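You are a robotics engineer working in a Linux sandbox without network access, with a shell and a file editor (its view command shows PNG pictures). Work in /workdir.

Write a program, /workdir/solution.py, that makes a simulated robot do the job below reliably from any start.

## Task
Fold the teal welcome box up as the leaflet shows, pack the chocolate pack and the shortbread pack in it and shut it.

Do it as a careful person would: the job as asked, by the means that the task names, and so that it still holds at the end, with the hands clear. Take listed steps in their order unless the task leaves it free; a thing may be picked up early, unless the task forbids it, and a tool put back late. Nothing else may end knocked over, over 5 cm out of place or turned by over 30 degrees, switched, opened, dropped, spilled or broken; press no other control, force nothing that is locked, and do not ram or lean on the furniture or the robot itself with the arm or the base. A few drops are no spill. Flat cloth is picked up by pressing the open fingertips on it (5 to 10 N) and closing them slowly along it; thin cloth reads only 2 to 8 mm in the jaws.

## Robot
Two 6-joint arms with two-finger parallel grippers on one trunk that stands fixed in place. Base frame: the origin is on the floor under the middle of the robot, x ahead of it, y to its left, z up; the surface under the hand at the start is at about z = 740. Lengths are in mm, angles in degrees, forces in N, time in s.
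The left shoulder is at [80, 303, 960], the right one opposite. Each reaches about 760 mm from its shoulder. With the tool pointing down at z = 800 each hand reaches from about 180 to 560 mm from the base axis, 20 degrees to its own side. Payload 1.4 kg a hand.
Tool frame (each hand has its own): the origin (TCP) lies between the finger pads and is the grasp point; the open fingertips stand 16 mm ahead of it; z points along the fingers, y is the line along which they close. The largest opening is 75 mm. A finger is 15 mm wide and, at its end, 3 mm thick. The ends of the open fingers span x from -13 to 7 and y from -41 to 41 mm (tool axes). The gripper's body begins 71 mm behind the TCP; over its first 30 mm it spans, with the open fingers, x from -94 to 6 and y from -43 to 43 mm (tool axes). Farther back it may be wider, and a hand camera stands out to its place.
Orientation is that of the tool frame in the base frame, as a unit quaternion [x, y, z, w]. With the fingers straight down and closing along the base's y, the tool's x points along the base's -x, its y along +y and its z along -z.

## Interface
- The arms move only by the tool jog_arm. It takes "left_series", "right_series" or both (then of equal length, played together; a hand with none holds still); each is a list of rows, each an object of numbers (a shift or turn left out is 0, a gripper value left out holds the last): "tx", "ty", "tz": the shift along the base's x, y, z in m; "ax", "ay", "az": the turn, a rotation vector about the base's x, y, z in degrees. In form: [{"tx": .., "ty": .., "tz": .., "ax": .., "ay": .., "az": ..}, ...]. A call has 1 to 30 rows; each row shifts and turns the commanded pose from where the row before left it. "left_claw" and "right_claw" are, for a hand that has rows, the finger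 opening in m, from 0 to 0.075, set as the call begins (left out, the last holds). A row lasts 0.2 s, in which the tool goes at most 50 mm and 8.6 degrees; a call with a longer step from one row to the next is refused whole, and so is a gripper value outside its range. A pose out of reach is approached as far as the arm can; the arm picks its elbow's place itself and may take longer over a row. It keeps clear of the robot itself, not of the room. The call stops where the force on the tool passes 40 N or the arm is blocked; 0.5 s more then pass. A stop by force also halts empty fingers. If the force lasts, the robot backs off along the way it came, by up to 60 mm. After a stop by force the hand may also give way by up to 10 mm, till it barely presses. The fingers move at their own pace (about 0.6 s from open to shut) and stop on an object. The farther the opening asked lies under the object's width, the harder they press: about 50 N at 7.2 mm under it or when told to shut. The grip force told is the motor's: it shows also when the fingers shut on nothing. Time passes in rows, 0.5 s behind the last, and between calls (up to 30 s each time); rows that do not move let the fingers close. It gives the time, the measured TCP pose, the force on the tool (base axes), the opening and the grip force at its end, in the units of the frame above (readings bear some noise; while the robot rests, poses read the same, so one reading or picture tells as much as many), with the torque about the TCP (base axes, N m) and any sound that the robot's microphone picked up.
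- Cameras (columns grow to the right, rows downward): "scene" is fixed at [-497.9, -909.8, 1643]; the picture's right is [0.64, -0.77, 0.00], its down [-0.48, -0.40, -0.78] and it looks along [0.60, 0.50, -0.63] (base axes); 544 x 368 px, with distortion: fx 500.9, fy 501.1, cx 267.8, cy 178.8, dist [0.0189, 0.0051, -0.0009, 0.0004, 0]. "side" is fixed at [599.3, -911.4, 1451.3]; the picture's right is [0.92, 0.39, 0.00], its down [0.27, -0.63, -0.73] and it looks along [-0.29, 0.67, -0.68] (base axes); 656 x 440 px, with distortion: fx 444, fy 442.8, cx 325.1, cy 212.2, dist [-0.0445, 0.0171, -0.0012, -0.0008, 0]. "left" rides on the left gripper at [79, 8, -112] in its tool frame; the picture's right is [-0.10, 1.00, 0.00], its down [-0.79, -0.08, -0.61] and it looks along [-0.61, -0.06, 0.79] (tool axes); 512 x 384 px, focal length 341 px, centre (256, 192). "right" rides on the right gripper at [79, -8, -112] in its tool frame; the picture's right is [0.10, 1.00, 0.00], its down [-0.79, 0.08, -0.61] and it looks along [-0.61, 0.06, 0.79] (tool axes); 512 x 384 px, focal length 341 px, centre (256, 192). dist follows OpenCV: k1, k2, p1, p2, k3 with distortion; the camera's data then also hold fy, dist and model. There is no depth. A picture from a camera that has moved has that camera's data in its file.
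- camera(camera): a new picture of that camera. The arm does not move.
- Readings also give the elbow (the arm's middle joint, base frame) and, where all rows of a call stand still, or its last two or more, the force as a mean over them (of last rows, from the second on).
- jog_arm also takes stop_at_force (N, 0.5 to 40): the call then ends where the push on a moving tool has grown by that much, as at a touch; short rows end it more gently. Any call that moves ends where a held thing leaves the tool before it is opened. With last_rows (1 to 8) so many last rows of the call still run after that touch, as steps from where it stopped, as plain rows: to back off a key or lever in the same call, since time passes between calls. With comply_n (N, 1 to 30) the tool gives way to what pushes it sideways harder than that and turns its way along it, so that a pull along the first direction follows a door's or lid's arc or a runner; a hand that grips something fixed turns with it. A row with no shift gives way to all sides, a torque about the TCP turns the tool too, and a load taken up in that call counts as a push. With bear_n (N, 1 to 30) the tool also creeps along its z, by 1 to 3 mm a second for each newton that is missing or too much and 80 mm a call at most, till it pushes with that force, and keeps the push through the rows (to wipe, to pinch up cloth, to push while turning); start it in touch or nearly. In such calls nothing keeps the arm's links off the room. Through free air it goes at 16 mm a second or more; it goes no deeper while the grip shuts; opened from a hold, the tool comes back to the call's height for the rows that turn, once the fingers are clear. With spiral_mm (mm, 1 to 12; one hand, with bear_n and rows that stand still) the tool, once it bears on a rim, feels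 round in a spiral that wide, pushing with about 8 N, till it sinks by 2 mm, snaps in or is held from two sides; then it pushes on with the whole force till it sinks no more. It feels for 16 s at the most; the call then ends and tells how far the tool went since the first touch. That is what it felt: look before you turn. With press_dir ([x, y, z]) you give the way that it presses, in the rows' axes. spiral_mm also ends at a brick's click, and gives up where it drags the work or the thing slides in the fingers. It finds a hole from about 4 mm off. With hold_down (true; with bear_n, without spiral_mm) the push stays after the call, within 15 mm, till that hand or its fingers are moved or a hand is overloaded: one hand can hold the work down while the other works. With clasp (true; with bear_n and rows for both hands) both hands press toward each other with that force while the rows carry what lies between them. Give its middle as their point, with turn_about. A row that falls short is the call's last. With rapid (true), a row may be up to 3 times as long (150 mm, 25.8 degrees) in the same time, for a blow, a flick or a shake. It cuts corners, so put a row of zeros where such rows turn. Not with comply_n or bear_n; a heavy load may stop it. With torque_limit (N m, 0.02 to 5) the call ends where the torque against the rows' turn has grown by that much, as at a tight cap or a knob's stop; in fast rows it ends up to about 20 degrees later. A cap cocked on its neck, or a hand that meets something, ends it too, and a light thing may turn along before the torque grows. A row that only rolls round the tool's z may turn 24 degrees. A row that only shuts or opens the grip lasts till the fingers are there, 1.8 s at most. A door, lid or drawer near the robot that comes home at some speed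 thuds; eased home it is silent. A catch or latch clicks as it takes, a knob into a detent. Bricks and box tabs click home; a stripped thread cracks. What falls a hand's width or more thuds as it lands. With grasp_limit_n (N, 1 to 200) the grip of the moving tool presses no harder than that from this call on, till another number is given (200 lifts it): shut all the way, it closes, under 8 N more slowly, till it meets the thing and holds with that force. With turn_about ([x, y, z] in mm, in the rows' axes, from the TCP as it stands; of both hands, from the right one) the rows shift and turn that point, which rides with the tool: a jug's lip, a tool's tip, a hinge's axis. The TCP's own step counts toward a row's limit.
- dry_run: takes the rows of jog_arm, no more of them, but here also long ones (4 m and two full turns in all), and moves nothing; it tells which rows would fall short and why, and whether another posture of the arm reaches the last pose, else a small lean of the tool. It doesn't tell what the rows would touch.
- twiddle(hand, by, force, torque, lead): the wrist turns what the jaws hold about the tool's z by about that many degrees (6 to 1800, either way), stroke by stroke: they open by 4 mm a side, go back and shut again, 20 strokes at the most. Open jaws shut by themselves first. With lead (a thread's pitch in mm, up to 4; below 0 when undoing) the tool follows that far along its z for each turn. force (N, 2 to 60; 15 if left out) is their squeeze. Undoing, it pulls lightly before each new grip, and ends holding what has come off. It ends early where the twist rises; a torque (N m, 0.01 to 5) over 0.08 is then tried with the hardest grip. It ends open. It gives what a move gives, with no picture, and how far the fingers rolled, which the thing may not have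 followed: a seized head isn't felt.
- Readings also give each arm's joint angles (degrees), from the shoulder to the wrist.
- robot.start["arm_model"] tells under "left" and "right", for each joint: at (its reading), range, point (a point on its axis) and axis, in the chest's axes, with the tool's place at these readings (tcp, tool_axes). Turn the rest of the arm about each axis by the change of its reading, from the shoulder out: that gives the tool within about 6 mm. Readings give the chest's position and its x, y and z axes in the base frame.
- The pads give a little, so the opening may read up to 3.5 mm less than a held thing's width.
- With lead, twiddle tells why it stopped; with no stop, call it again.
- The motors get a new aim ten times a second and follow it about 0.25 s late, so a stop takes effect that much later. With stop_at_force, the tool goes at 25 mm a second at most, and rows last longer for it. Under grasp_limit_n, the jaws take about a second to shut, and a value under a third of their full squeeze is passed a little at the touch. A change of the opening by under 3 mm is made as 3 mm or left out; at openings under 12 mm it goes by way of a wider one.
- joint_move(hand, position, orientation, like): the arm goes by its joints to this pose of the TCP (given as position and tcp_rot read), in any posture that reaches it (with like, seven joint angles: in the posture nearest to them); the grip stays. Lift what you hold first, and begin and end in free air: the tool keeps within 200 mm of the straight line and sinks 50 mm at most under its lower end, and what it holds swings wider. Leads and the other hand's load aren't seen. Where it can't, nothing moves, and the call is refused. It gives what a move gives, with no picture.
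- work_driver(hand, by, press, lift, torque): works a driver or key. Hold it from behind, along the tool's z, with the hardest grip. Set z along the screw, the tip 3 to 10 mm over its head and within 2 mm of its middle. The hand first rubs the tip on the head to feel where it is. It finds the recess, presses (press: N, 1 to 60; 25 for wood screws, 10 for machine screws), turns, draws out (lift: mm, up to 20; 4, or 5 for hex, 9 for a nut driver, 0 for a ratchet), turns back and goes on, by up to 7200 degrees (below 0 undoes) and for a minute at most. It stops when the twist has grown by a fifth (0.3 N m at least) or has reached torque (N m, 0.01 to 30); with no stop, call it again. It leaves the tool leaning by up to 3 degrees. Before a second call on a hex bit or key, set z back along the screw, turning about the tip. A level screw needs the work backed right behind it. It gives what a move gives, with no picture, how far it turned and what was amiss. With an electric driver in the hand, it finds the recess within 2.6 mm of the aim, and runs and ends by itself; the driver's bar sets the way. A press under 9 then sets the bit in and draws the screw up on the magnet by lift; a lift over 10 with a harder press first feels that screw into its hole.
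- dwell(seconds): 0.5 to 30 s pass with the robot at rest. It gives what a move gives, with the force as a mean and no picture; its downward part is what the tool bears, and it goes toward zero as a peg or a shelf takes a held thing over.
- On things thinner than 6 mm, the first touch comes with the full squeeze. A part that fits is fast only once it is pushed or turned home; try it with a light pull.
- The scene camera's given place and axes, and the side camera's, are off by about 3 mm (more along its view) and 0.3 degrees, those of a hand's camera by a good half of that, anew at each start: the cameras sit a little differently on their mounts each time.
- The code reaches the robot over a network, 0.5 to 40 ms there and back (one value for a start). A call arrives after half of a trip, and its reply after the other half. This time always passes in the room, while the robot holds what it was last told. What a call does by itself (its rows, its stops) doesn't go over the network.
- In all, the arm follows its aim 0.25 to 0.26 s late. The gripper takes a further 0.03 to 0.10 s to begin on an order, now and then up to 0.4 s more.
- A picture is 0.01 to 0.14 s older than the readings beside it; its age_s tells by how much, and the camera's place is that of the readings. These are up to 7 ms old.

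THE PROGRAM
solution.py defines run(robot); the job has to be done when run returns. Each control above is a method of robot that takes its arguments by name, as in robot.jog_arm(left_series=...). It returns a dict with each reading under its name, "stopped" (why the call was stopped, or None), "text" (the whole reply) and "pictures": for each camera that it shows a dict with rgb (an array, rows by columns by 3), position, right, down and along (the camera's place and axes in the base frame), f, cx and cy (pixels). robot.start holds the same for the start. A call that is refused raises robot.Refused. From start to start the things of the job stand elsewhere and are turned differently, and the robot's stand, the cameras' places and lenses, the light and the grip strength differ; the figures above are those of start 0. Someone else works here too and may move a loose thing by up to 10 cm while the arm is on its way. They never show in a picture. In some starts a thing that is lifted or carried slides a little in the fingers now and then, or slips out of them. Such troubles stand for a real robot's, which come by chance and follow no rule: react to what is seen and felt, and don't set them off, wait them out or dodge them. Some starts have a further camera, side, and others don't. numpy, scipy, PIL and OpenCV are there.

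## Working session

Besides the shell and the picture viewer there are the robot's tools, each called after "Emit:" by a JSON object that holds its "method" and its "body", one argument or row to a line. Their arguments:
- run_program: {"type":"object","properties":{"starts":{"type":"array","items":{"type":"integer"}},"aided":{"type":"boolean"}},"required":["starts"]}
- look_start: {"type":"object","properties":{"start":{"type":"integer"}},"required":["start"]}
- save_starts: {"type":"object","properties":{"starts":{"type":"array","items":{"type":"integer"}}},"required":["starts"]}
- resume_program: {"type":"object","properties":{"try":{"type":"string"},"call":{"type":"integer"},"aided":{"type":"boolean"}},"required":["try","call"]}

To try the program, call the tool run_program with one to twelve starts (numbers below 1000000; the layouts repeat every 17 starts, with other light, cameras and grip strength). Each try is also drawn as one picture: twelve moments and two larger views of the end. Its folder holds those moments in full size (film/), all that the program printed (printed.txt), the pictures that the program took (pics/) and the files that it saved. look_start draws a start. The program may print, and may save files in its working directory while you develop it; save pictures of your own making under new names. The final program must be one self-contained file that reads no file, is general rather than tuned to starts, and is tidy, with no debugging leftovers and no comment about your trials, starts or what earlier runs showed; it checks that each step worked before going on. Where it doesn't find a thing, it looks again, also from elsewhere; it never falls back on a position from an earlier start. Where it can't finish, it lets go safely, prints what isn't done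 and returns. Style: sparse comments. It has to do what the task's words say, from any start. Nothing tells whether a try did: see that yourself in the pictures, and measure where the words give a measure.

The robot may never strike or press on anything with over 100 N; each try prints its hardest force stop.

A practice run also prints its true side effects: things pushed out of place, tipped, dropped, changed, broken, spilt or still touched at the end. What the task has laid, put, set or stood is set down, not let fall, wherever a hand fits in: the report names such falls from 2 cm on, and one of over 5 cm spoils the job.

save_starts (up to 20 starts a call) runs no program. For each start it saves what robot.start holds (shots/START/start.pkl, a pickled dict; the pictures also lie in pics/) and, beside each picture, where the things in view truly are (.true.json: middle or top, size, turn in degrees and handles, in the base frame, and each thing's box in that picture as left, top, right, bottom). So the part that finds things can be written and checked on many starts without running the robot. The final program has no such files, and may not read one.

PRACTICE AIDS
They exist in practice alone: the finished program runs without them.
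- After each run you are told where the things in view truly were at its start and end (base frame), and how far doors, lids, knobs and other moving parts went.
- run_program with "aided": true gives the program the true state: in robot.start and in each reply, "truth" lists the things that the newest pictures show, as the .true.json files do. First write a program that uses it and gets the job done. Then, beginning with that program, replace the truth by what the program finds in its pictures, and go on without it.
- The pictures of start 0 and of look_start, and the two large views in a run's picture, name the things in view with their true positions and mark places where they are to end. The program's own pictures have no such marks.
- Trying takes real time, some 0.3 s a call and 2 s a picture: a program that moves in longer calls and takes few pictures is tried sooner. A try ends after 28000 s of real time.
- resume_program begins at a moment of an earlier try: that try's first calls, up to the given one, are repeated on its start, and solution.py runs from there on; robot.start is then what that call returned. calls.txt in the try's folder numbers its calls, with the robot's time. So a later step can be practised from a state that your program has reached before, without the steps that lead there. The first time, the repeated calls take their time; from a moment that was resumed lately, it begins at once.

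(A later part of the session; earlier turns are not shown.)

```bash
cd /workdir/dev && wc -l *.py && cat build.sh && cat kin.py arm.py
```

```text
    23 a1.py
    13 a10.py
    16 a11.py
    16 a12.py
    24 a2.py
    28 a3.py
    26 a4.py
    24 a5.py
    17 a6.py
    25 a7.py
    12 a8.py
    10 a9.py
   273 arm.py
   103 box.py
    68 box0.py
    44 e1.py
    47 e2.py
    22 e3.py
    25 f1.py
   382 folds.py
    43 geo.py
    68 harness.py
   185 job.py
    24 k0.py
    92 kin.py
    96 lift.py
    24 mock.py
    14 o1.py
    12 o2.py
    16 off.py
    97 old_box.py
   171 old_folds.py
   208 old_folds2.py
   361 old_folds3.py
   374 old_folds4.py
   309 old_folds5.py
   307 old_see.py
   116 plan.py
    81 pry.py
    49 rect.py
   386 see.py
     8 sheet.py
    28 t1.py
    17 t2.py
    11 tr.py
    30 vt.py
    23 vt2.py
    29 x0.py
    39 x1.py
    14 x10.py
     9 x11.py
    28 x2.py
    43 x3.py
    47 x4.py
    20 x5.py
    20 x6.py
    13 x7.py
    33 x8.py
    21 x9.py
    38 xb.py
  4702 total
#!/bin/bash
# usage: build.sh files...
cd /workdir/dev
cat kin.py arm.py box.py see.py plan.py job.py folds.py "$@" | grep -vE '^from (kin|arm|box|see|job|plan|folds) import \*' > ../solution.py
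python3 -m py_compile ../solution.py && rm -rf ../__pycache__
import numpy as np
import cv2
from scipy.spatial.transform import Rotation as Rot

TABLE = 740.0
SIGN = {'left': 1.0, 'right': -1.0}
Q_LO = np.radians([-148, -88, -88, -88, -88, -118])
Q_HI = np.radians([148, 118, 85, 88, 88, 118])
TOOL0 = np.array([[0, 0, 1], [0, 1, 0], [-1, 0, 0.0]])
DOWN = np.diag([-1.0, 1, -1])


def rx(a):
    c, s = np.cos(a), np.sin(a)
    return np.array([[1, 0, 0], [0, c, -s], [0, s, c]])


def ry(a):
    c, s = np.cos(a), np.sin(a)
    return np.array([[c, 0, s], [0, 1, 0], [-s, 0, c]])


def rz(a):
    c, s = np.cos(a), np.sin(a)
    return np.array([[c, -s, 0], [s, c, 0], [0, 0, 1]])


def rot(v):
    return cv2.Rodrigues(np.asarray(v, float))[0]


def rotvec(R):
    return Rot.from_matrix(R).as_rotvec()


def unit(v):
    v = np.asarray(v, float)
    return v / np.linalg.norm(v)


def chain(hand, q):
    """Joint origins, joint axes and the tool pose for six joint angles."""
    p0 = np.array([60.0, 300 * SIGN[hand], 960])
    R0 = rz(q[0])
    p1 = p0 + 20 * R0[:, 0]
    R1 = R0 @ ry(q[1])
    p2 = p1 + 264 * R1[:, 2]
    R2 = R1 @ ry(q[2])
    p3 = p2 + R2 @ [245, 0, 60]
    R3 = R2 @ ry(q[3])
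    p4 = p3 + 74 * R3[:, 0]
    R4 = R3 @ rz(q[4])
    R5 = R4 @ rx(q[5])
    axes = np.array([R0[:, 2], R0[:, 1], R0[:, 1], R0[:, 1], R3[:, 2], R4[:, 0]])
    return np.array([p0, p1, p2, p3, p4, p4]), axes, p4 + R5 @ [166.3, 0, -44], R5 @ TOOL0


def fk(hand, q):
    return chain(hand, q)[2:]


def ik(hand, p, R):
    """Joint angles for a tool pose, and the least distance to a joint limit in radians."""
    w = p - 44 * R[:, 0] - 166.3 * R[:, 2] - [60, 300 * SIGN[hand], 960]
    q0 = np.arctan2(w[1], w[0])
    B = rz(q0).T
    w, M = B @ w, B @ R @ TOOL0.T
    q4 = np.arcsin(np.clip(M[1, 0], -1, 1))
    pitch = np.arctan2(-M[2, 0], M[0, 0])
    if pitch < -np.pi / 2:
        pitch += 2 * np.pi
    N = (ry(pitch) @ rz(q4)).T @ M
    q5 = np.arctan2(N[2, 1], N[1, 1])
    x, z = w[0] - 20 - 74 * np.cos(pitch), w[2] + 74 * np.sin(pitch)
    a, b, d = 264.0, np.hypot(245, 60), np.hypot(x, z)
    bend = np.arccos(np.clip((d * d - a * a - b * b) / (2 * a * b), -1, 1))
    q1 = np.arctan2(x, z) - np.arctan2(b * np.sin(bend), a + b * np.cos(bend))
    q2 = bend - np.arctan2(245, 60)
    q = np.array([q0, q1, q2, pitch - q1 - q2, q4, q5])
    margin = min((q - Q_LO).min(), (Q_HI - q).min(), (a + b - 4 - d) / 100)
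    return q, margin


def read_pose(reply, hand):
    return (np.array(reply[hand + '_position'], float),
            Rot.from_quat(reply[hand + '_tcp_rot']).as_matrix())


def read_joints(reply, hand):
    j = np.radians(reply[hand + '_joint angles'])
    s = SIGN[hand]
    return np.array([-s * j[0], j[1], j[3] - np.pi / 2, j[4], s * (j[5] - np.pi / 2), -s * j[6]])
from kin import *
from functools import lru_cache

# ---------------------------------------------------------------- arms

RAD = np.pi / 180
UP = np.array([0, 0, 1.0])
# Calibration: joint zeros, base shift, base tilt, sag, backlash, link lengths, camera shift and turn.
CAL_MEAN = np.r_[np.zeros(11), np.array([0.05, 0, 0.5, 0.5]) * RAD, np.full(6, -0.1 * RAD), np.zeros(10)]
CAL_SD = np.r_[np.array([2, 1.5, 1.5, 3.5, 3.5, 3.5]) * RAD, 10, 10, 10, 0.5 * RAD, 0.5 * RAD,
               np.array([0.12, 0.12, 0.6, 0.6]) * RAD, np.full(6, 0.08 * RAD), 1.5, 1.5, 1.5, 1.5,
               1.2, 1.2, 1.2, np.full(3, 0.2 * RAD)]
STIFF = np.array([80, 80, 80, 10, 10, 10.0])
# How far each joint trails its command: by friction, by friction under load, at rest, and by sag under load.
TRAIL_MEAN = np.array([[0.45, 1.55, 0.9, 1.15, 1.2, 0.8], [0, 0.3, 0, 0, 0, 0], [0, -0.2, 0.3, -0.15, 0, 0], [0] * 6]).T * RAD
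TRAIL_SD = np.array([[0.15, 0.3, 0.25, 0.3, 0.3, 0.25], [0.01, 0.2, 0.05, 0.1, 0.05, 0.05],
                     [0.05, 0.5, 0.6, 0.3, 0.1, 0.1], [0.01, 0.3, 0.2, 0.3, 0.15, 0.15]]).T * RAD
LOAD_MID, LOAD_SPAN = np.array([0, 7.5, 4.6, 0.3, 0, 0]), np.array([1, 4, 1, 0.6, 0.4, 0.4])


JITTER = np.array([0.08, 0.1, 0.2, 0.12, 0.1, 0.1]) * RAD
JOINT_SETS = [np.array([k >> j & 1 for j in range(6)], bool) for k in range(1, 64)]


def gravity(hand, q):
    return joint_loads(hand, tuple(q))


@lru_cache(8)
def joint_loads(hand, q):
    o, axes, _, R = chain(hand, q)
    centres = np.array([(o[1] + o[2]) / 2, (o[2] + o[3]) / 2, (o[3] + o[4]) / 2,
                        o[4] + 20 * R[:, 2], o[4] + 75 * R[:, 2]])
    weight = np.array([14.4, 9.6, 4.6, 3.9, 6.9]) / 1000
    lever = [weight[max(j - 1, 0):] @ (centres[max(j - 1, 0):] - o[j]) for j in range(6)]
    return np.array([a[1] * m[0] - a[0] * m[1] for a, m in zip(axes, lever)])


def jacobian(hand, q, point=(0, 0, 0)):
    o, axes, p, R = chain(hand, q)
    return np.vstack([np.cross(axes, p + R @ point - o).T, axes.T])


def real_fk(hand, q, cal, way=0.0):
    """The true tool pose at the motor readings q, the joints having last moved in the sense of way."""
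    load = gravity(hand, q)
    q = q + cal[:6] + cal[15:21] * way
    q[1:5] += cal[11:15] * load[1:5]
    R = rx(cal[9]) @ ry(cal[10]) @ rz(q[0])
    p = np.array([60, 300 * SIGN[hand], 960]) + cal[6:9] + 20 * R[:, 0]
    R = R @ ry(q[1])
    p = p + (264 + cal[21]) * R[:, 2]
    R = R @ ry(q[2])
    p = p + R @ [245 + cal[22], 0, 60]
    R = R @ ry(q[3])
    p = p + (74 + cal[23]) * R[:, 0]
    R = R @ rz(q[4]) @ rx(q[5])
    return p + R @ [166.3 + cal[24], 0, -44], R @ TOOL0


def finger_points(width, side):
    """Convex pieces of one finger, in the tool frame."""
    levels = [(16, -5, 3), (0, -20, 6.5), (-40, -57, 20), (-58, -94, 27), (-72, -94, 27)]
    rings = [[(x, side * (width / 2 + y), z) for x in (6.5, x0) for y in (0, thick)] for z, x0, thick in levels]
    return [np.array(a + b, float) for a, b in zip(rings, rings[1:])]


def cuboid(lo, hi):
    return np.array([(x, y, z) for x in (lo[0], hi[0]) for y in (lo[1], hi[1]) for z in (lo[2], hi[2])], float)


def hand_pieces(width):
    half = max(45, width / 2 + 27)
    return finger_points(width, 1) + finger_points(width, -1) + [
        cuboid((-94, -half, -101), (7, half, -60)), cuboid((-80, -32, -200), (-13, 32, -101)),
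        cuboid((-15, -14, -131), (75, 14, -117)), cuboid((72, -24, -142), (106, 24, -106))]


class Arm:
    def __init__(self, hand, start):
        self.hand = hand
        self.cal = CAL_MEAN.copy()
        self.trail, self.trail_var = TRAIL_MEAN.copy(), np.array([np.diag(sd ** 2) for sd in TRAIL_SD])
        self.cmd = read_pose(start, hand)
        self.synced = True
        self.read(start)
        self.aim, self.push = self.q.copy(), np.zeros(6)
        p, R = self.cmd
        cam = start['pictures'][hand]
        self.mount = (R.T @ (cam['position'] - p), R.T @ camera_axes(cam))

    def read(self, reply):
        self.q = ik(self.hand, *read_pose(reply, self.hand))[0]
        self.width, self.grip = reply[self.hand + '_width'], reply[self.hand + '_grip_force']
        self.force = np.array(reply[self.hand + '_wrist_force'])
        self.behind = ik(self.hand, *self.cmd)[0] - self.q
        lag, sag = self.band(self.q)
        self.way = np.clip((self.behind - sag) / (0.3 * lag), -1, 1)

    def band(self, q):
        """Half the width and the middle of the band of commands that leave each joint standing at q."""
        load = (gravity(self.hand, q) - LOAD_MID) / LOAD_SPAN
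        return self.trail[:, 0] + self.trail[:, 1] * load, self.trail[:, 2] + self.trail[:, 3] * load

    def learn(self, moved):
        """Refine the bands after a free move that ended with these joint steps."""
        load = (gravity(self.hand, self.q) - LOAD_MID) / LOAD_SPAN
        for j in np.flatnonzero(np.abs(moved) > 0.7 * RAD):
            h = np.array([self.push[j], self.push[j] * load[j], 1, load[j]])
            gain = self.trail_var[j] @ h / (h @ self.trail_var[j] @ h + (0.25 * RAD) ** 2)
            self.trail[j] += gain * np.clip(self.behind[j] - h @ self.trail[j], -RAD, RAD)
            self.trail_var[j] += np.diag([1, 0, 4, 0]) * (0.02 * RAD) ** 2 - np.outer(gain, h @ self.trail_var[j])

    def pose(self):
        return real_fk(self.hand, self.q, self.cal, self.way)

    def camera(self, cal):
        p, R = real_fk(self.hand, self.q, cal, self.way)
        return p + R @ (self.mount[0] + cal[25:28]), R @ rot(cal[28:31]) @ self.mount[1]

    def solve(self, p, R):
        """Motor angles that bring the true tool to this pose, and their margin."""
        pn, Rn = np.array(p, float), R
        for _ in range(4):
            q = ik(self.hand, pn, Rn)[0]
            pt, Rt = real_fk(self.hand, q, self.cal)
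            pn, Rn = pn + p - pt, R @ Rt.T @ Rn
        return ik(self.hand, pn, Rn)

    def strain(self, q, force, point=(0, 0, 16)):
        """How far the joints' commands must lead for a push, kept short of what counts as a blocked arm."""
        lead = jacobian(self.hand, q, point)[:3].T @ force / 1000 / STIFF
        return lead * min(1, 88 / (np.linalg.norm(jacobian(self.hand, q)[:3] @ lead) + 1e-9))

    def command(self, q, force=None, point=(0, 0, 16)):
        """The command that leads the joints to q against their friction, with a push of the tool's point on top."""
        self.push = np.clip(self.push + (q - self.aim) / (0.08 * RAD), -1, 1)
        self.aim = q
        strain = np.zeros(6)
        if force is not None:
            strain = self.strain(q, force, point)
            if force[2] < -2:
                self.push[1] = 1
        lag, sag = self.band(q)
        return np.clip(q + strain + lag * self.push + sag, Q_LO + 0.02, Q_HI - 0.02)

    def row(self, q):
        p, R = fk(self.hand, q)
        step = np.r_[(p - self.cmd[0]) / 1000, np.degrees(rotvec(R @ self.cmd[1].T))]
        self.cmd = (p, R)
        return step


def camera_axes(cam):
    return Rot.from_matrix(np.c_[cam['right'], cam['down'], cam['along']]).as_matrix()


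def between(a, b, t):
    return a[0] + (np.asarray(b[0], float) - a[0]) * t, rot(rotvec(b[1] @ a[1].T) * t) @ a[1]


def line(a, b, step=25.0, turn=5.0):
    """Poses from a (left out) to b, at most step mm and turn degrees apart."""
    n = max(np.linalg.norm(np.subtract(b[0], a[0])) / step, np.linalg.norm(rotvec(b[1] @ a[1].T)) / RAD / turn, 1)
    n = int(np.ceil(n))
    return [between(a, b, (k + 1) / n) for k in range(n)]


class Rig:
    """Both arms, moved by true tool poses."""

    def __init__(self, robot):
        self.robot = robot
        self.arms = {h: Arm(h, robot.start) for h in SIGN}
        self.heard = ''

    def take(self, reply):
        for arm in self.arms.values():
            if arm.hand + '_position' in reply:
                arm.read(reply)
        self.heard += ' '.join(s for s in reply['text'].split('\n') if 'sound' in s or 'heard' in s)
        return reply

    def sync(self, arm):
        p, R = fk(arm.hand, arm.q)
        arm.cmd, arm.synced = (p, R), True
        arm.aim, arm.push = arm.q.copy(), np.zeros(6)
        self.take(self.robot.joint_move(hand=arm.hand, position=p.tolist(),
                                        orientation=Rot.from_matrix(R).as_quat().tolist()))

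    def play(self, commands, claws=None, rest=1, **options):
        """Send joint commands, a list for each hand; those of two hands are played together."""
        n = max(len(c) for c in commands.values())
        steps = {h: [] for h in commands}
        for k in range(n):
            new = {h: self.arms[h].row(c[min(k, len(c) - 1)]) for h, c in commands.items()}
            parts = int(np.ceil(max(max(np.linalg.norm(s[:3]) / 0.048, np.linalg.norm(s[3:]) / 8.4, 1e-9)
                                    for s in new.values())))
            for h, s in new.items():
                steps[h] += [s / parts] * parts
        for h in steps:
            steps[h] += [np.zeros(6)] * rest
        for k in range(0, len(next(iter(steps.values()))), 30):
            args = {h + '_series': [dict(zip(('tx', 'ty', 'tz', 'ax', 'ay', 'az'), map(float, s))) for s in rows[k:k + 30]]
                    for h, rows in steps.items()}
            args.update({h + '_claw': w / 1000 for h, w in (claws or {}).items()})
            reply = self.take(self.robot.jog_arm(**args, **options))
            if reply['stopped'] or 'out of reach' in reply['text']:
                for h in commands:
                    self.arms[h].synced = False
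                return False
        return True

    def follow(self, paths, claws=None, force=None, rest=1, point=(0, 0, 16), **options):
        """Lead the hands through true poses, one each row."""
        commands = {}
        for h, path in paths.items():
            arm = self.arms[h]
            if not arm.synced:
                self.sync(arm)
            commands[h] = [arm.command(arm.solve(*pose[:2])[0], pose[2] if len(pose) > 2 else (force or {}).get(h), point)
                           for pose in path]
        return self.play(commands, claws, rest, **options)

    def target(self, hand):
        arm = self.arms[hand]
        return real_fk(hand, arm.aim if arm.synced else arm.q, arm.cal)

    def go(self, hand, p, R, step=25.0, turn=5.0, claw=None, force=None, rest=1, **options):
        return self.follow({hand: line(self.target(hand), (p, R), step, turn)}, None if claw is None else {hand: claw},
                           {hand: force}, rest, **options)

    def grip(self, hand, width, rows=3, **options):
        return self.take(self.robot.jog_arm(**{hand + '_series': [{'tx': 0.0}] * rows, hand + '_claw': abs(width) / 1000}, **options))

    def land(self, hand, p, R, point, rise=12.0, within=1.8, care=np.diag([1.0, 1, 0])):
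        """Set a point of the hand down, and again with a correction while the readings put it beside its place."""
        shift = np.zeros(3)
        for k in range(5):
            self.go(hand, p + shift + rise * UP, R, 12, rest=0)
            self.go(hand, p + shift - 3 * UP, R, 5)
            at, axes = self.arms[hand].pose()
            error = care @ (p + R @ point - at - axes @ point)
            if np.linalg.norm(error) < within + 0.3 * k:
                break
            shift += 0.85 * error
        return error

    def settle(self, hand, p, R, within=1.0, tries=5, point=(0, 0, 16), lever=25):
        """Bring a point of a free hand to its place by the readings, with the joints that answer best."""
        arm = self.arms[hand]
        goal = p + R @ point
        for k in range(tries + 1):
            at, axes = arm.pose()
            error = np.r_[goal - at - axes @ point, lever * rotvec(R @ axes.T)]
            if np.linalg.norm(error) < within or k == tries:
                return np.linalg.norm(error)
            J = jacobian(hand, arm.q, point) * np.repeat([1, lever], 3)[:, None]
            lag, sag = arm.band(arm.q)
            taut = (arm.behind - sag) / lag
            reach = np.linalg.norm(J[:3], axis=0)
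            best = (np.inf, None)
            for use in JOINT_SETS:
                step = np.zeros(6)
                step[use] = np.linalg.solve(J[:, use].T @ J[:, use] + 100 * np.eye(use.sum()), J[:, use].T @ error)
                doubt = JITTER * reach * np.where(taut * np.sign(step) > 0.6, 1, 1.6) * use
                cost = ((J @ step - error) ** 2).sum() + (doubt ** 2).sum()
                best = min(best, (cost, step), key=lambda b: b[0])
            step, now = best[1], arm.q + arm.behind
            fresh = arm.q + step + sag + 0.9 * lag * np.sign(step)
            nudge = np.where(taut * np.sign(step) > 0.8, now + step, fresh)
            arm.aim, arm.push = arm.q + step, np.where(step != 0, np.sign(step), np.clip(taut, -1, 1))
            self.play({hand: [np.where(step != 0, nudge, now)]})
```

```bash
cd /workdir/dev && cat box.py plan.py job.py
```

```text
from arm import *

# ---------------------------------------------------------------- the box

HALF = 1.5
FLOOR = TABLE + HALF


def mirrored(points):
    return [(-x, y) for x, y in points][::-1]


def make_panels():
    """Name: parent, a point of the crease, the crease's axis, outline on the flat blank (x right, y to the lid)."""
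    def both(half):
        return half + mirrored(half)
    panels = {
        'base': (None, None, None, both([(91.5, -81.5), (91.5, 81.5)])),
        'front': ('base', (0, -81.5), (-1, 0), both([(93.5, -130.7), (93.5, -81.5)])),
        'top': ('front', (0, -130.7), (-1, 0), both([(88.5, -137.4), (88.5, -130.7)])),
        'inner': ('top', (0, -137.4), (-1, 0),
                  both([(34, -185.5), (35, -188.6), (66, -188.6), (67, -185.5), (86, -185.5), (88.5, -137.4)])),
        'back': ('base', (0, 81.5), (1, 0), both([(91, 81.5), (91, 130.6)])),
        'lid': ('back', (0, 130.6), (1, 0), both([(87.2, 130.6), (87.2, 283.7)])),
        'flap': ('lid', (0, 283.7), (1, 0), both([(82.3, 283.7), (71, 324.5)]))}
    halves = {
        'side': ('base', (91.5, 0), (0, -1), [(91.5, -78.3), (140.7, -78.3), (140.7, 78.3), (91.5, 78.3)]),
        'front ear': ('side', (0, -78.3), (-1, 0), [(95, -139), (129, -139), (138.7, -118.2), (138.7, -78.3), (95, -78.3)]),
        'back ear': ('side', (0, 78.3), (1, 0), [(95, 78.3), (138.7, 78.3), (138.7, 114), (129, 135), (95, 135)]),
        'wing': ('lid', (87.2, 0), (0, -1),
                 [(87.2, 137.3), (99.6, 141), (110.2, 152), (120.4, 168), (128, 182), (128, 262), (87.2, 277.3)])}
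    for sign, mark in ((1, '+'), (-1, '-')):
        for name, (parent, at, axis, outline) in halves.items():
            panels[name + mark] = (parent + mark if parent == 'side' else parent, (sign * at[0], at[1]),
                                   (axis[0], sign * axis[1]), outline if sign > 0 else mirrored(outline))
    return panels


PANELS = make_panels()
NAMES = list(PANELS)
CREASES = NAMES[1:]
OUTLINES = [np.array([(x, y, 0.0) for x, y in PANELS[n][3]]) for n in NAMES]
MOVED_BY = np.zeros((len(NAMES), len(CREASES)), bool)
for _k, _name in enumerate(CREASES):
    MOVED_BY[_k + 1] = MOVED_BY[NAMES.index(PANELS[_name][0])]
    MOVED_BY[_k + 1, _k] = True
CREASE_AT, CREASE_AXIS = (np.array([(*PANELS[name][k], 0.0) for name in CREASES]) for k in (1, 2))


def panel_frames(place, angles):
    """Rotation and shift of each panel from the flat blank to the room; place is x, y and yaw."""
    Rs, ts = [rz(place[2])], [np.array([place[0], place[1], FLOOR])]
    for name, angle in zip(CREASES, angles):
        parent, at, axis, _ = PANELS[name]
        k, at = NAMES.index(parent), np.array([*at, 0.0])
        turn = rot(np.array([*axis, 0.0]) * angle)
        Rs.append(Rs[k] @ turn)
        ts.append(ts[k] + Rs[k] @ (at - turn @ at))
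    return np.array(Rs), np.array(ts)


def edge_samples(step=5.0):
    """Points on the panels' edges: panel, point, outward normal, and the crease that the edge lies on or -1."""
    out = []
    for k, outline in enumerate(OUTLINES):
        for a, b in zip(outline, np.roll(outline, -1, 0)):
            length = np.linalg.norm(b - a)
            along = (b - a) / length
            normal = np.array([along[1], -along[0], 0])
            crease = -1
            for c, name in enumerate(CREASES):
                parent, at, axis, _ = PANELS[name]
                on_line = all(abs((e[0] - at[0]) * axis[1] - (e[1] - at[1]) * axis[0]) < 0.01 for e in (a, b))
                if on_line and NAMES[k] in (name, parent):
                    crease = c
            if length > 11:
                out += [(k, a + along * t, normal, crease) for t in np.linspace(3, length - 3, int(length / step))]
    return [np.array(column) for column in zip(*out)]


EDGE_PANEL, EDGE_POINT, EDGE_NORMAL, EDGE_CREASE = edge_samples()
FINE = 4
BLANK = np.full((560 * FINE, 320 * FINE), -1, np.int16)
for _k, _outline in enumerate(OUTLINES):
    cv2.fillPoly(BLANK, [np.int32(np.round((_outline[:, :2] + [160, 210]) * FINE * 16))], _k, shift=4)


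def cast(origin, rays, Rs, ts):
    """The panel that each ray from one point meets first (or -1), and whether it meets a teal face or a cut edge."""
    o = np.float32(np.einsum('ki,kij->kj', origin - ts, Rs))
    d = np.float32(Rs.transpose(0, 2, 1) @ rays.T)
    d[:, 2] = np.where(np.abs(d[:, 2]) < 1e-6, 1e-6, d[:, 2])
    own = np.arange(len(NAMES))[:, None]
    best, face = np.full(d[:, 0].shape, np.inf, np.float32), None
    for level in (-1, 0, 1):
        s = (level * HALF * np.sign(d[:, 2]) - o[:, 2:]) / d[:, 2]
        cell = cv2.remap(BLANK, *(np.clip(o[:, j:j + 1] + (160, 210)[j] + s * d[:, j], -9, 600) * FINE for j in (0, 1)),
                         cv2.INTER_NEAREST, borderValue=-1)
        face = cell >= 0 if face is None else face
        best = np.where((cell == own) & (s > 0), np.minimum(best, s), best)
    first, each = best.argmin(0), np.arange(len(rays))
    met = np.isfinite(best[first, each])
    return np.where(met, first, -1), met & face[first, each]
from see import *
from functools import lru_cache
from scipy.spatial import ConvexHull, cKDTree

# ---------------------------------------------------------------- room to move


def surface(corners, step):
    points = [corners]
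    for a, b, c in corners[ConvexHull(corners).simplices]:
        n = int(max(np.linalg.norm(b - a), np.linalg.norm(c - a), np.linalg.norm(c - b)) / step) + 1
        i, j = np.indices((n + 1, n + 1)).reshape(2, -1)
        points.append(a + (np.outer(i, b - a) + np.outer(j, c - a))[i + j <= n] / n)
    points = np.vstack(points)
    return points[np.unique(np.round(points / step), axis=0, return_index=True)[1]]


@lru_cache(None)
def hand_cloud(width):
    return np.vstack([surface(piece, 6 if k in (0, 4) else 14) for k, piece in enumerate(hand_pieces(width))])


def arm_spine(hand, q):
    """Points along the links, which are about 42 mm in radius."""
    o, axes, _, _ = chain(hand, q)
    t = np.linspace(0, 1, 6)[:, None]
    return np.vstack([a + (b - a) * t for a, b in ((o[1], o[2]), (o[2], o[3]), (o[3], o[4]))])


PANEL_CLOUDS = []
for _k in range(len(NAMES)):
    _cells = np.argwhere(BLANK[::5 * FINE, ::5 * FINE] == _k)[:, ::-1] * 5.0 - [160, 210]
    PANEL_CLOUDS.append(np.vstack([np.c_[_cells, np.zeros(len(_cells))], EDGE_POINT[EDGE_PANEL == _k]]))


def box_cloud(place, angles):
    return np.vstack([c @ R.T + t for c, R, t in zip(PANEL_CLOUDS, *panel_frames(place, angles))])


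def box_distance(points, corners):
    return np.linalg.norm(np.maximum(np.maximum(corners.min(0) - points, points - corners.max(0)), 0), axis=1).min()


MAST = cuboid((-60, -50, 0), (45, 50, 1500))


class Space:
    """What one hand has to keep clear of."""

    def __init__(self, arm, other, postures, things, fixtures):
        """postures: the joint angles and openings that the other arm has or will have."""
        self.arm = arm
        poses = [(*real_fk(other.hand, q, other.cal), width) for q, width in postures]
        self.other_hand = cKDTree(np.vstack([hand_cloud(round(width)) @ R.T + p for p, R, width in poses]))
        self.other_arm = cKDTree(np.vstack([arm_spine(other.hand, q) for q, _ in postures]))
        self.things, self.fixtures = cKDTree(things), cKDTree(fixtures)

    def guarded(self, q, width):
        """Distance of a commanded pose from where the robot's own guard would hold it back."""
        p, R = fk(self.arm.hand, q)
        local = hand_cloud(round(width))
        return min(box_distance(local[local[:, 0] < 8] @ R.T + p, PLATFORM) - 43,
                   box_distance(local[local[:, 0] >= 8] @ R.T + p, PLATFORM) - 29)

    def rate(self, poses):
        """How well the hand fits into these poses (position, axes, opening, push): 1 is roomy, under 0 it does not."""
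        solved = [self.arm.solve(*pose[:2]) for pose in poses]
        marks = [min(margin for _, margin in solved) / RAD - 6]
        if marks[0] < 0 or max(np.abs(a[0] - b[0]).max() for a in solved for b in solved) > 3.3:
            return -1.0
        work = rest = guard = np.inf
        for (p, R, width, push), (q, _) in zip(poses, solved):
            local = hand_cloud(round(width))
            cloud = local @ R.T + p
            work = min(work, self.things.query(cloud, distance_upper_bound=40)[0].min(), cloud[local[:, 2] < -20, 2].min() - TABLE)
            rest = min(rest, self.gaps(q, width)[1])
            lead = self.arm.strain(q, push)
            guard = min(guard, self.guarded(q, width), self.guarded(q + lead, width))
            marks.append(min((q + lead - Q_LO).min(), (Q_HI - q - lead).min()) / RAD - 3)
        self.marks = np.array([min(marks) / 16, (work - 4) / 14, (rest - 10) / 25, (guard - 8) / 20])
        return min(self.marks.min(), 1)

    def gaps(self, q, width):
        """Distances to the work and the table, and to the robot and the furniture."""
        p, R = real_fk(self.arm.hand, q, self.arm.cal)
        cloud, spine = hand_cloud(round(width)) @ R.T + p, arm_spine(self.arm.hand, q)

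        def near(tree, points, bound=70):
            return min(tree.query(points, distance_upper_bound=bound)[0].min(), bound)
        work = min(near(self.things, cloud), cloud[:, 2].min() - TABLE)
        rest = min(near(self.other_hand, cloud), near(self.other_arm, cloud, 112) - 42, near(self.other_hand, spine, 112) - 42,
                   near(self.other_arm, spine, 154) - 84, near(self.fixtures, cloud), near(self.fixtures, spine, 112) - 42,
                   box_distance(cloud, PLATFORM) - 12, self.guarded(q, width) + 15, box_distance(cloud, MAST), box_distance(spine, MAST) - 42)
        return work, rest


def joint_line(hand, a, b, step=40.0, turn=7.0):
    reach = np.linalg.norm(jacobian(hand, (a + b) / 2) @ (b - a) * [1, 1, 1, 0, 0, 0])
    n = int(np.ceil(max(reach / step, np.abs(b - a).max() / RAD / turn, 1)))
    return [a + (b - a) * (k + 1) / n for k in range(n)]


def frame(z, y):
    """Tool axes with the fingers along z and closing as nearly along y as can be."""
    z = unit(z)
    y = unit(y - z * (z @ y))
    return np.c_[np.cross(y, z), y, z]


def heading(degrees):
    return np.array([np.cos(degrees * RAD), np.sin(degrees * RAD), 0])


def leaning(toward, lean, spin):
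    """Tool axes: fingers down with the camera on the side spin, then tipped by lean so that they point toward a heading."""
    return rot(np.cross(heading(toward), UP) * lean * RAD) @ rz((spin - 180) * RAD) @ DOWN
from plan import *


class Trouble(Exception):
    pass


class Pack:
    def __init__(self, size, centre, yaw):
        self.size, self.centre, self.yaw = np.array(size, float), np.array(centre, float), yaw

    def corners(self):
        return cuboid(-self.size / 2, self.size / 2) @ rz(self.yaw).T + self.centre

    def cloud(self):
        return surface(self.corners(), 6)


class Cell(Rig):
    """The robot with what it knows of the table."""

    def __init__(self, robot):
        super().__init__(robot)
        self.belief = Belief(self.arms)
        self.fixtures = np.array([[2000.0, 0, 0]])
        self.packs = {}
        self.random = np.random.default_rng(0)

    def spot(self, x, y, z=0.0):
        """A point of the box's frame (z over the table) in the room."""
        place = self.belief.place
        return rz(place[2]) @ [x, y, z] + [place[0], place[1], TABLE]

    def way(self, x, y, z=0.0):
        return rz(self.belief.place[2]) @ [x, y, z]

    def in_box(self, p):
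        return (p - self.spot(0, 0)) @ rz(self.belief.place[2])

    def space(self, hand, skip=None, postures=None):
        """The room for a hand; for work on the panels in skip, without these and without what lies flat."""
        frames = zip(NAMES, PANEL_CLOUDS, *panel_frames(self.belief.place, self.belief.angles))
        things = [cloud @ R.T + t for name, cloud, R, t in frames if name not in (skip or ())]
        things = np.vstack(things + [pack.cloud() for pack in self.packs.values()] + [[[3000, 0, 1000]]])
        other = self.arms[OTHER[hand]]
        return Space(self.arms[hand], other, postures or [(other.q, other.width)],
                     things if skip is None else things[things[:, 2] > TABLE + 8], self.fixtures)

    def beside(self, move):
        """The room for the other hand during a move."""
        arm = self.arms[move.hand]
        return self.space(OTHER[move.hand], (), [(arm.solve(*pose[:2])[0], pose[2]) for pose in move.outline()])

    def choose(self, moves, skip):
        """The moves that fit while the other hand is parked, best first. A move has a hand, an outline of poses and a cost."""
        spaces = {hand: self.space(hand, skip, [(ik(OTHER[hand], *HOME[OTHER[hand]])[0], 75)]) for hand in SIGN}
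        for move in moves:
            move.fit = spaces[move.hand].rate(move.outline())
        return sorted((move for move in moves if move.fit > 0), key=lambda move: move.cost - move.fit)

    def route(self, hand, goal, width, space=None, room=25.0):
        """Joint rows from here to the goal angles that keep clear of everything, or None."""
        arm, space = self.arms[hand], space or self.space(hand)
        start = arm.aim if arm.synced else arm.q
        width = max(width, arm.width)
        ends = [np.array(space.gaps(q, width)) for q in (start, goal)]

        def raised(q, by):
            p, R = fk(hand, q)
            inward = unit([60 - p[0], 300 * SIGN[hand] - p[1], 0])
            for lean, back in ((0, 0), (10, 0), (20, 0), (20, 40), (30, 80)):
                up, margin = ik(hand, p + by * UP + back * inward, rot(np.cross(UP, inward) * lean * RAD) @ R)
                if margin > 0.05:
                    return up
            return q

        def clear(rows):
            tips = np.array([fk(hand, q)[0] for q in [start] + rows])
            gone = np.r_[0, np.cumsum(np.linalg.norm(np.diff(tips, axis=0), axis=1))][1:]
            for q, s in zip(rows, gone):
                need = np.minimum(room, np.minimum(ends[0] + 0.25 * s, ends[1] + 0.25 * (gone[-1] - s)) - 3)
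                if (np.array(space.gaps(q, width)) < need).any():
                    return False
            return True
        home = ik(hand, *HOME[hand])[0]
        for first, last, via in ((0, 0, []), (0, 60, []), (60, 0, []), (60, 60, []), (120, 120, []), (200, 200, []),
                                 (60, 60, [home]), (140, 140, [home]), (220, 220, [home])):
            stops = [start] + ([raised(start, first)] if first else []) + via + ([raised(goal, last)] if last else []) + [goal]
            if clear([q for a, b in zip(stops, stops[1:]) for q in joint_line(hand, a, b, 20, 5)]):
                return [q for a, b in zip(stops, stops[1:]) for q in joint_line(hand, a, b)]
        return None

    def travel(self, hand, p, R, width=None, room=25.0):
        arm = self.arms[hand]
        if not arm.synced:
            self.sync(arm)
        goal, margin = arm.solve(p, R)
        rows = self.route(hand, goal, arm.width if width is None else width, room=room) if margin > 0.02 else None
        if rows is None:
            raise Trouble(f'the {hand} hand has no free way to {np.round(p)}')
        self.run_rows(hand, rows, width)

    def run_rows(self, hand, rows, width=None):
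        arm = self.arms[hand]
        rows = rows[:-1] + [rows[-1] + 0.3 * (([arm.aim] + rows)[-2] - rows[-1]), rows[-1]]
        moved = rows[-1] - ([arm.aim] * 3 + rows)[-4]
        if self.play({hand: [arm.command(q) for q in rows]}, None if width is None else {hand: width}):
            arm.learn(moved * (moved * arm.push > 0) * (np.abs(arm.push) == 1))

    def picture(self, name):
        return self.robot.camera(camera=name)['pictures'][name]

    def look(self, name, *sweep):
        return self.belief.update(name, self.picture(name), *sweep)[1] > SURE

    def worth(self, hand, q, blank):
        """How much a picture from these joint angles would tell."""
        belief, arm = self.belief, self.arms[hand]
        kept, arm.q = arm.q, q
        view = belief.view(hand, blank)
        A = belief.sensitivity(hand, blank)
        arm.q = kept
        uv, _, J, _ = visible_edges(view, belief.place, belief.angles)
        J = J[view.inside(uv, 100, 15)]
        H = J.T @ J
        noise = np.diag(np.r_[np.full(3, 0.6), np.full(3, 0.12 * RAD), np.zeros(len(H) - 6)] ** 2)
        H = H @ np.linalg.inv(np.eye(len(H)) + noise @ H)
        return np.linalg.slogdet(np.eye(len(H)) + A @ belief.P @ A.T @ H)[1] * min(1, len(J) / 60)

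    def survey(self, hand, at=None, spread=110.0, sweep=(), tries=24):
        """Take the hand's camera where it learns most about the box, and look."""
        arm, space = self.arms[hand], self.space(hand)
        if not arm.synced:
            self.sync(arm)
        blank = dict(rgb=np.zeros((384, 512, 3), np.uint8), f=340.6, cx=256, cy=192)
        unsure = np.sqrt(np.trace(self.belief.P[self.belief.SLOT[hand], self.belief.SLOT[hand]][3:6, 3:6])) > 4 * RAD
        centre = self.spot(0, 30) if at is None else at
        options = []
        for _ in range(600):
            aim = centre + np.r_[self.random.uniform(-spread, spread, 2), 0]
            ahead = np.degrees(np.arctan2(aim[1] - 300 * SIGN[hand], aim[0] - 60))
            R = leaning(ahead + self.random.uniform(-90, 90), self.random.uniform(-10, 40), ahead + 180 + self.random.uniform(-95, 95))
            sight = R @ unit([-0.42, 0, 0.9])
            p = aim - sight * self.random.uniform(210, 360) - R @ arm.mount[0]
            q, margin = ik(hand, p, R)
            if margin > 0.15 and sight[2] < -0.5 and min(space.gaps(q, 75)) > (60 if unsure else 35):
                options.append((self.worth(hand, q, blank) - 0.7 * np.abs(q - arm.q).max(), len(options), q))
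                if len(options) == tries:
                    break
        for _, _, q in sorted(options, reverse=True)[:6]:
            rows = self.route(hand, q, 75, space, 45 if unsure else 25)
            if rows:
                self.run_rows(hand, rows, 75)
                return self.look(hand, *sweep)
        return False

    def locate(self, hand, at=None, spread=110.0):
        for _ in range(4):
            if self.survey(hand, at, spread):
                return
            self.belief.loosen(5, 2)
            at, spread = None, 110.0
        raise Trouble('the box is not to be seen where it was')

    def check(self, hand, name, angle, spread=10.0):
        """See where a crease has come to rest."""
        self.belief.expect(name, angle, spread)
        self.belief.loosen(6, 2)
        k, scores = NAMES.index(name), np.zeros(len(SWEEP))
        for tries in range(5):
            R, t = (part[k] for part in panel_frames(self.belief.place, self.belief.angles))
            seen = self.survey(hand, (R @ OUTLINES[k].mean(0) + t) * [1, 1, 0] + TABLE * UP, 45 + 15 * tries, (name, scores))
            lead = scores.max() - scores[np.abs(SWEEP - SWEEP[scores.argmax()]) > 12].max()
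            if seen and lead > 16 - 4 * tries and self.belief.doubt(name) < 2 + tries:
                return self.belief.angle(name)
            self.belief.expect(name, self.belief.angle(name), spread)
        raise Trouble(f'the {name} is not to be seen')

    def park(self, hand):
        if np.linalg.norm(self.arms[hand].pose()[0] - HOME[hand][0]) > 40:
            self.travel(hand, *HOME[hand])


OTHER = {'left': 'right', 'right': 'left'}
HOME = {h: (np.array([290, 400 * s, 990.0]), leaning(20 * s, 15, 180 + 20 * s)) for h, s in SIGN.items()}
```

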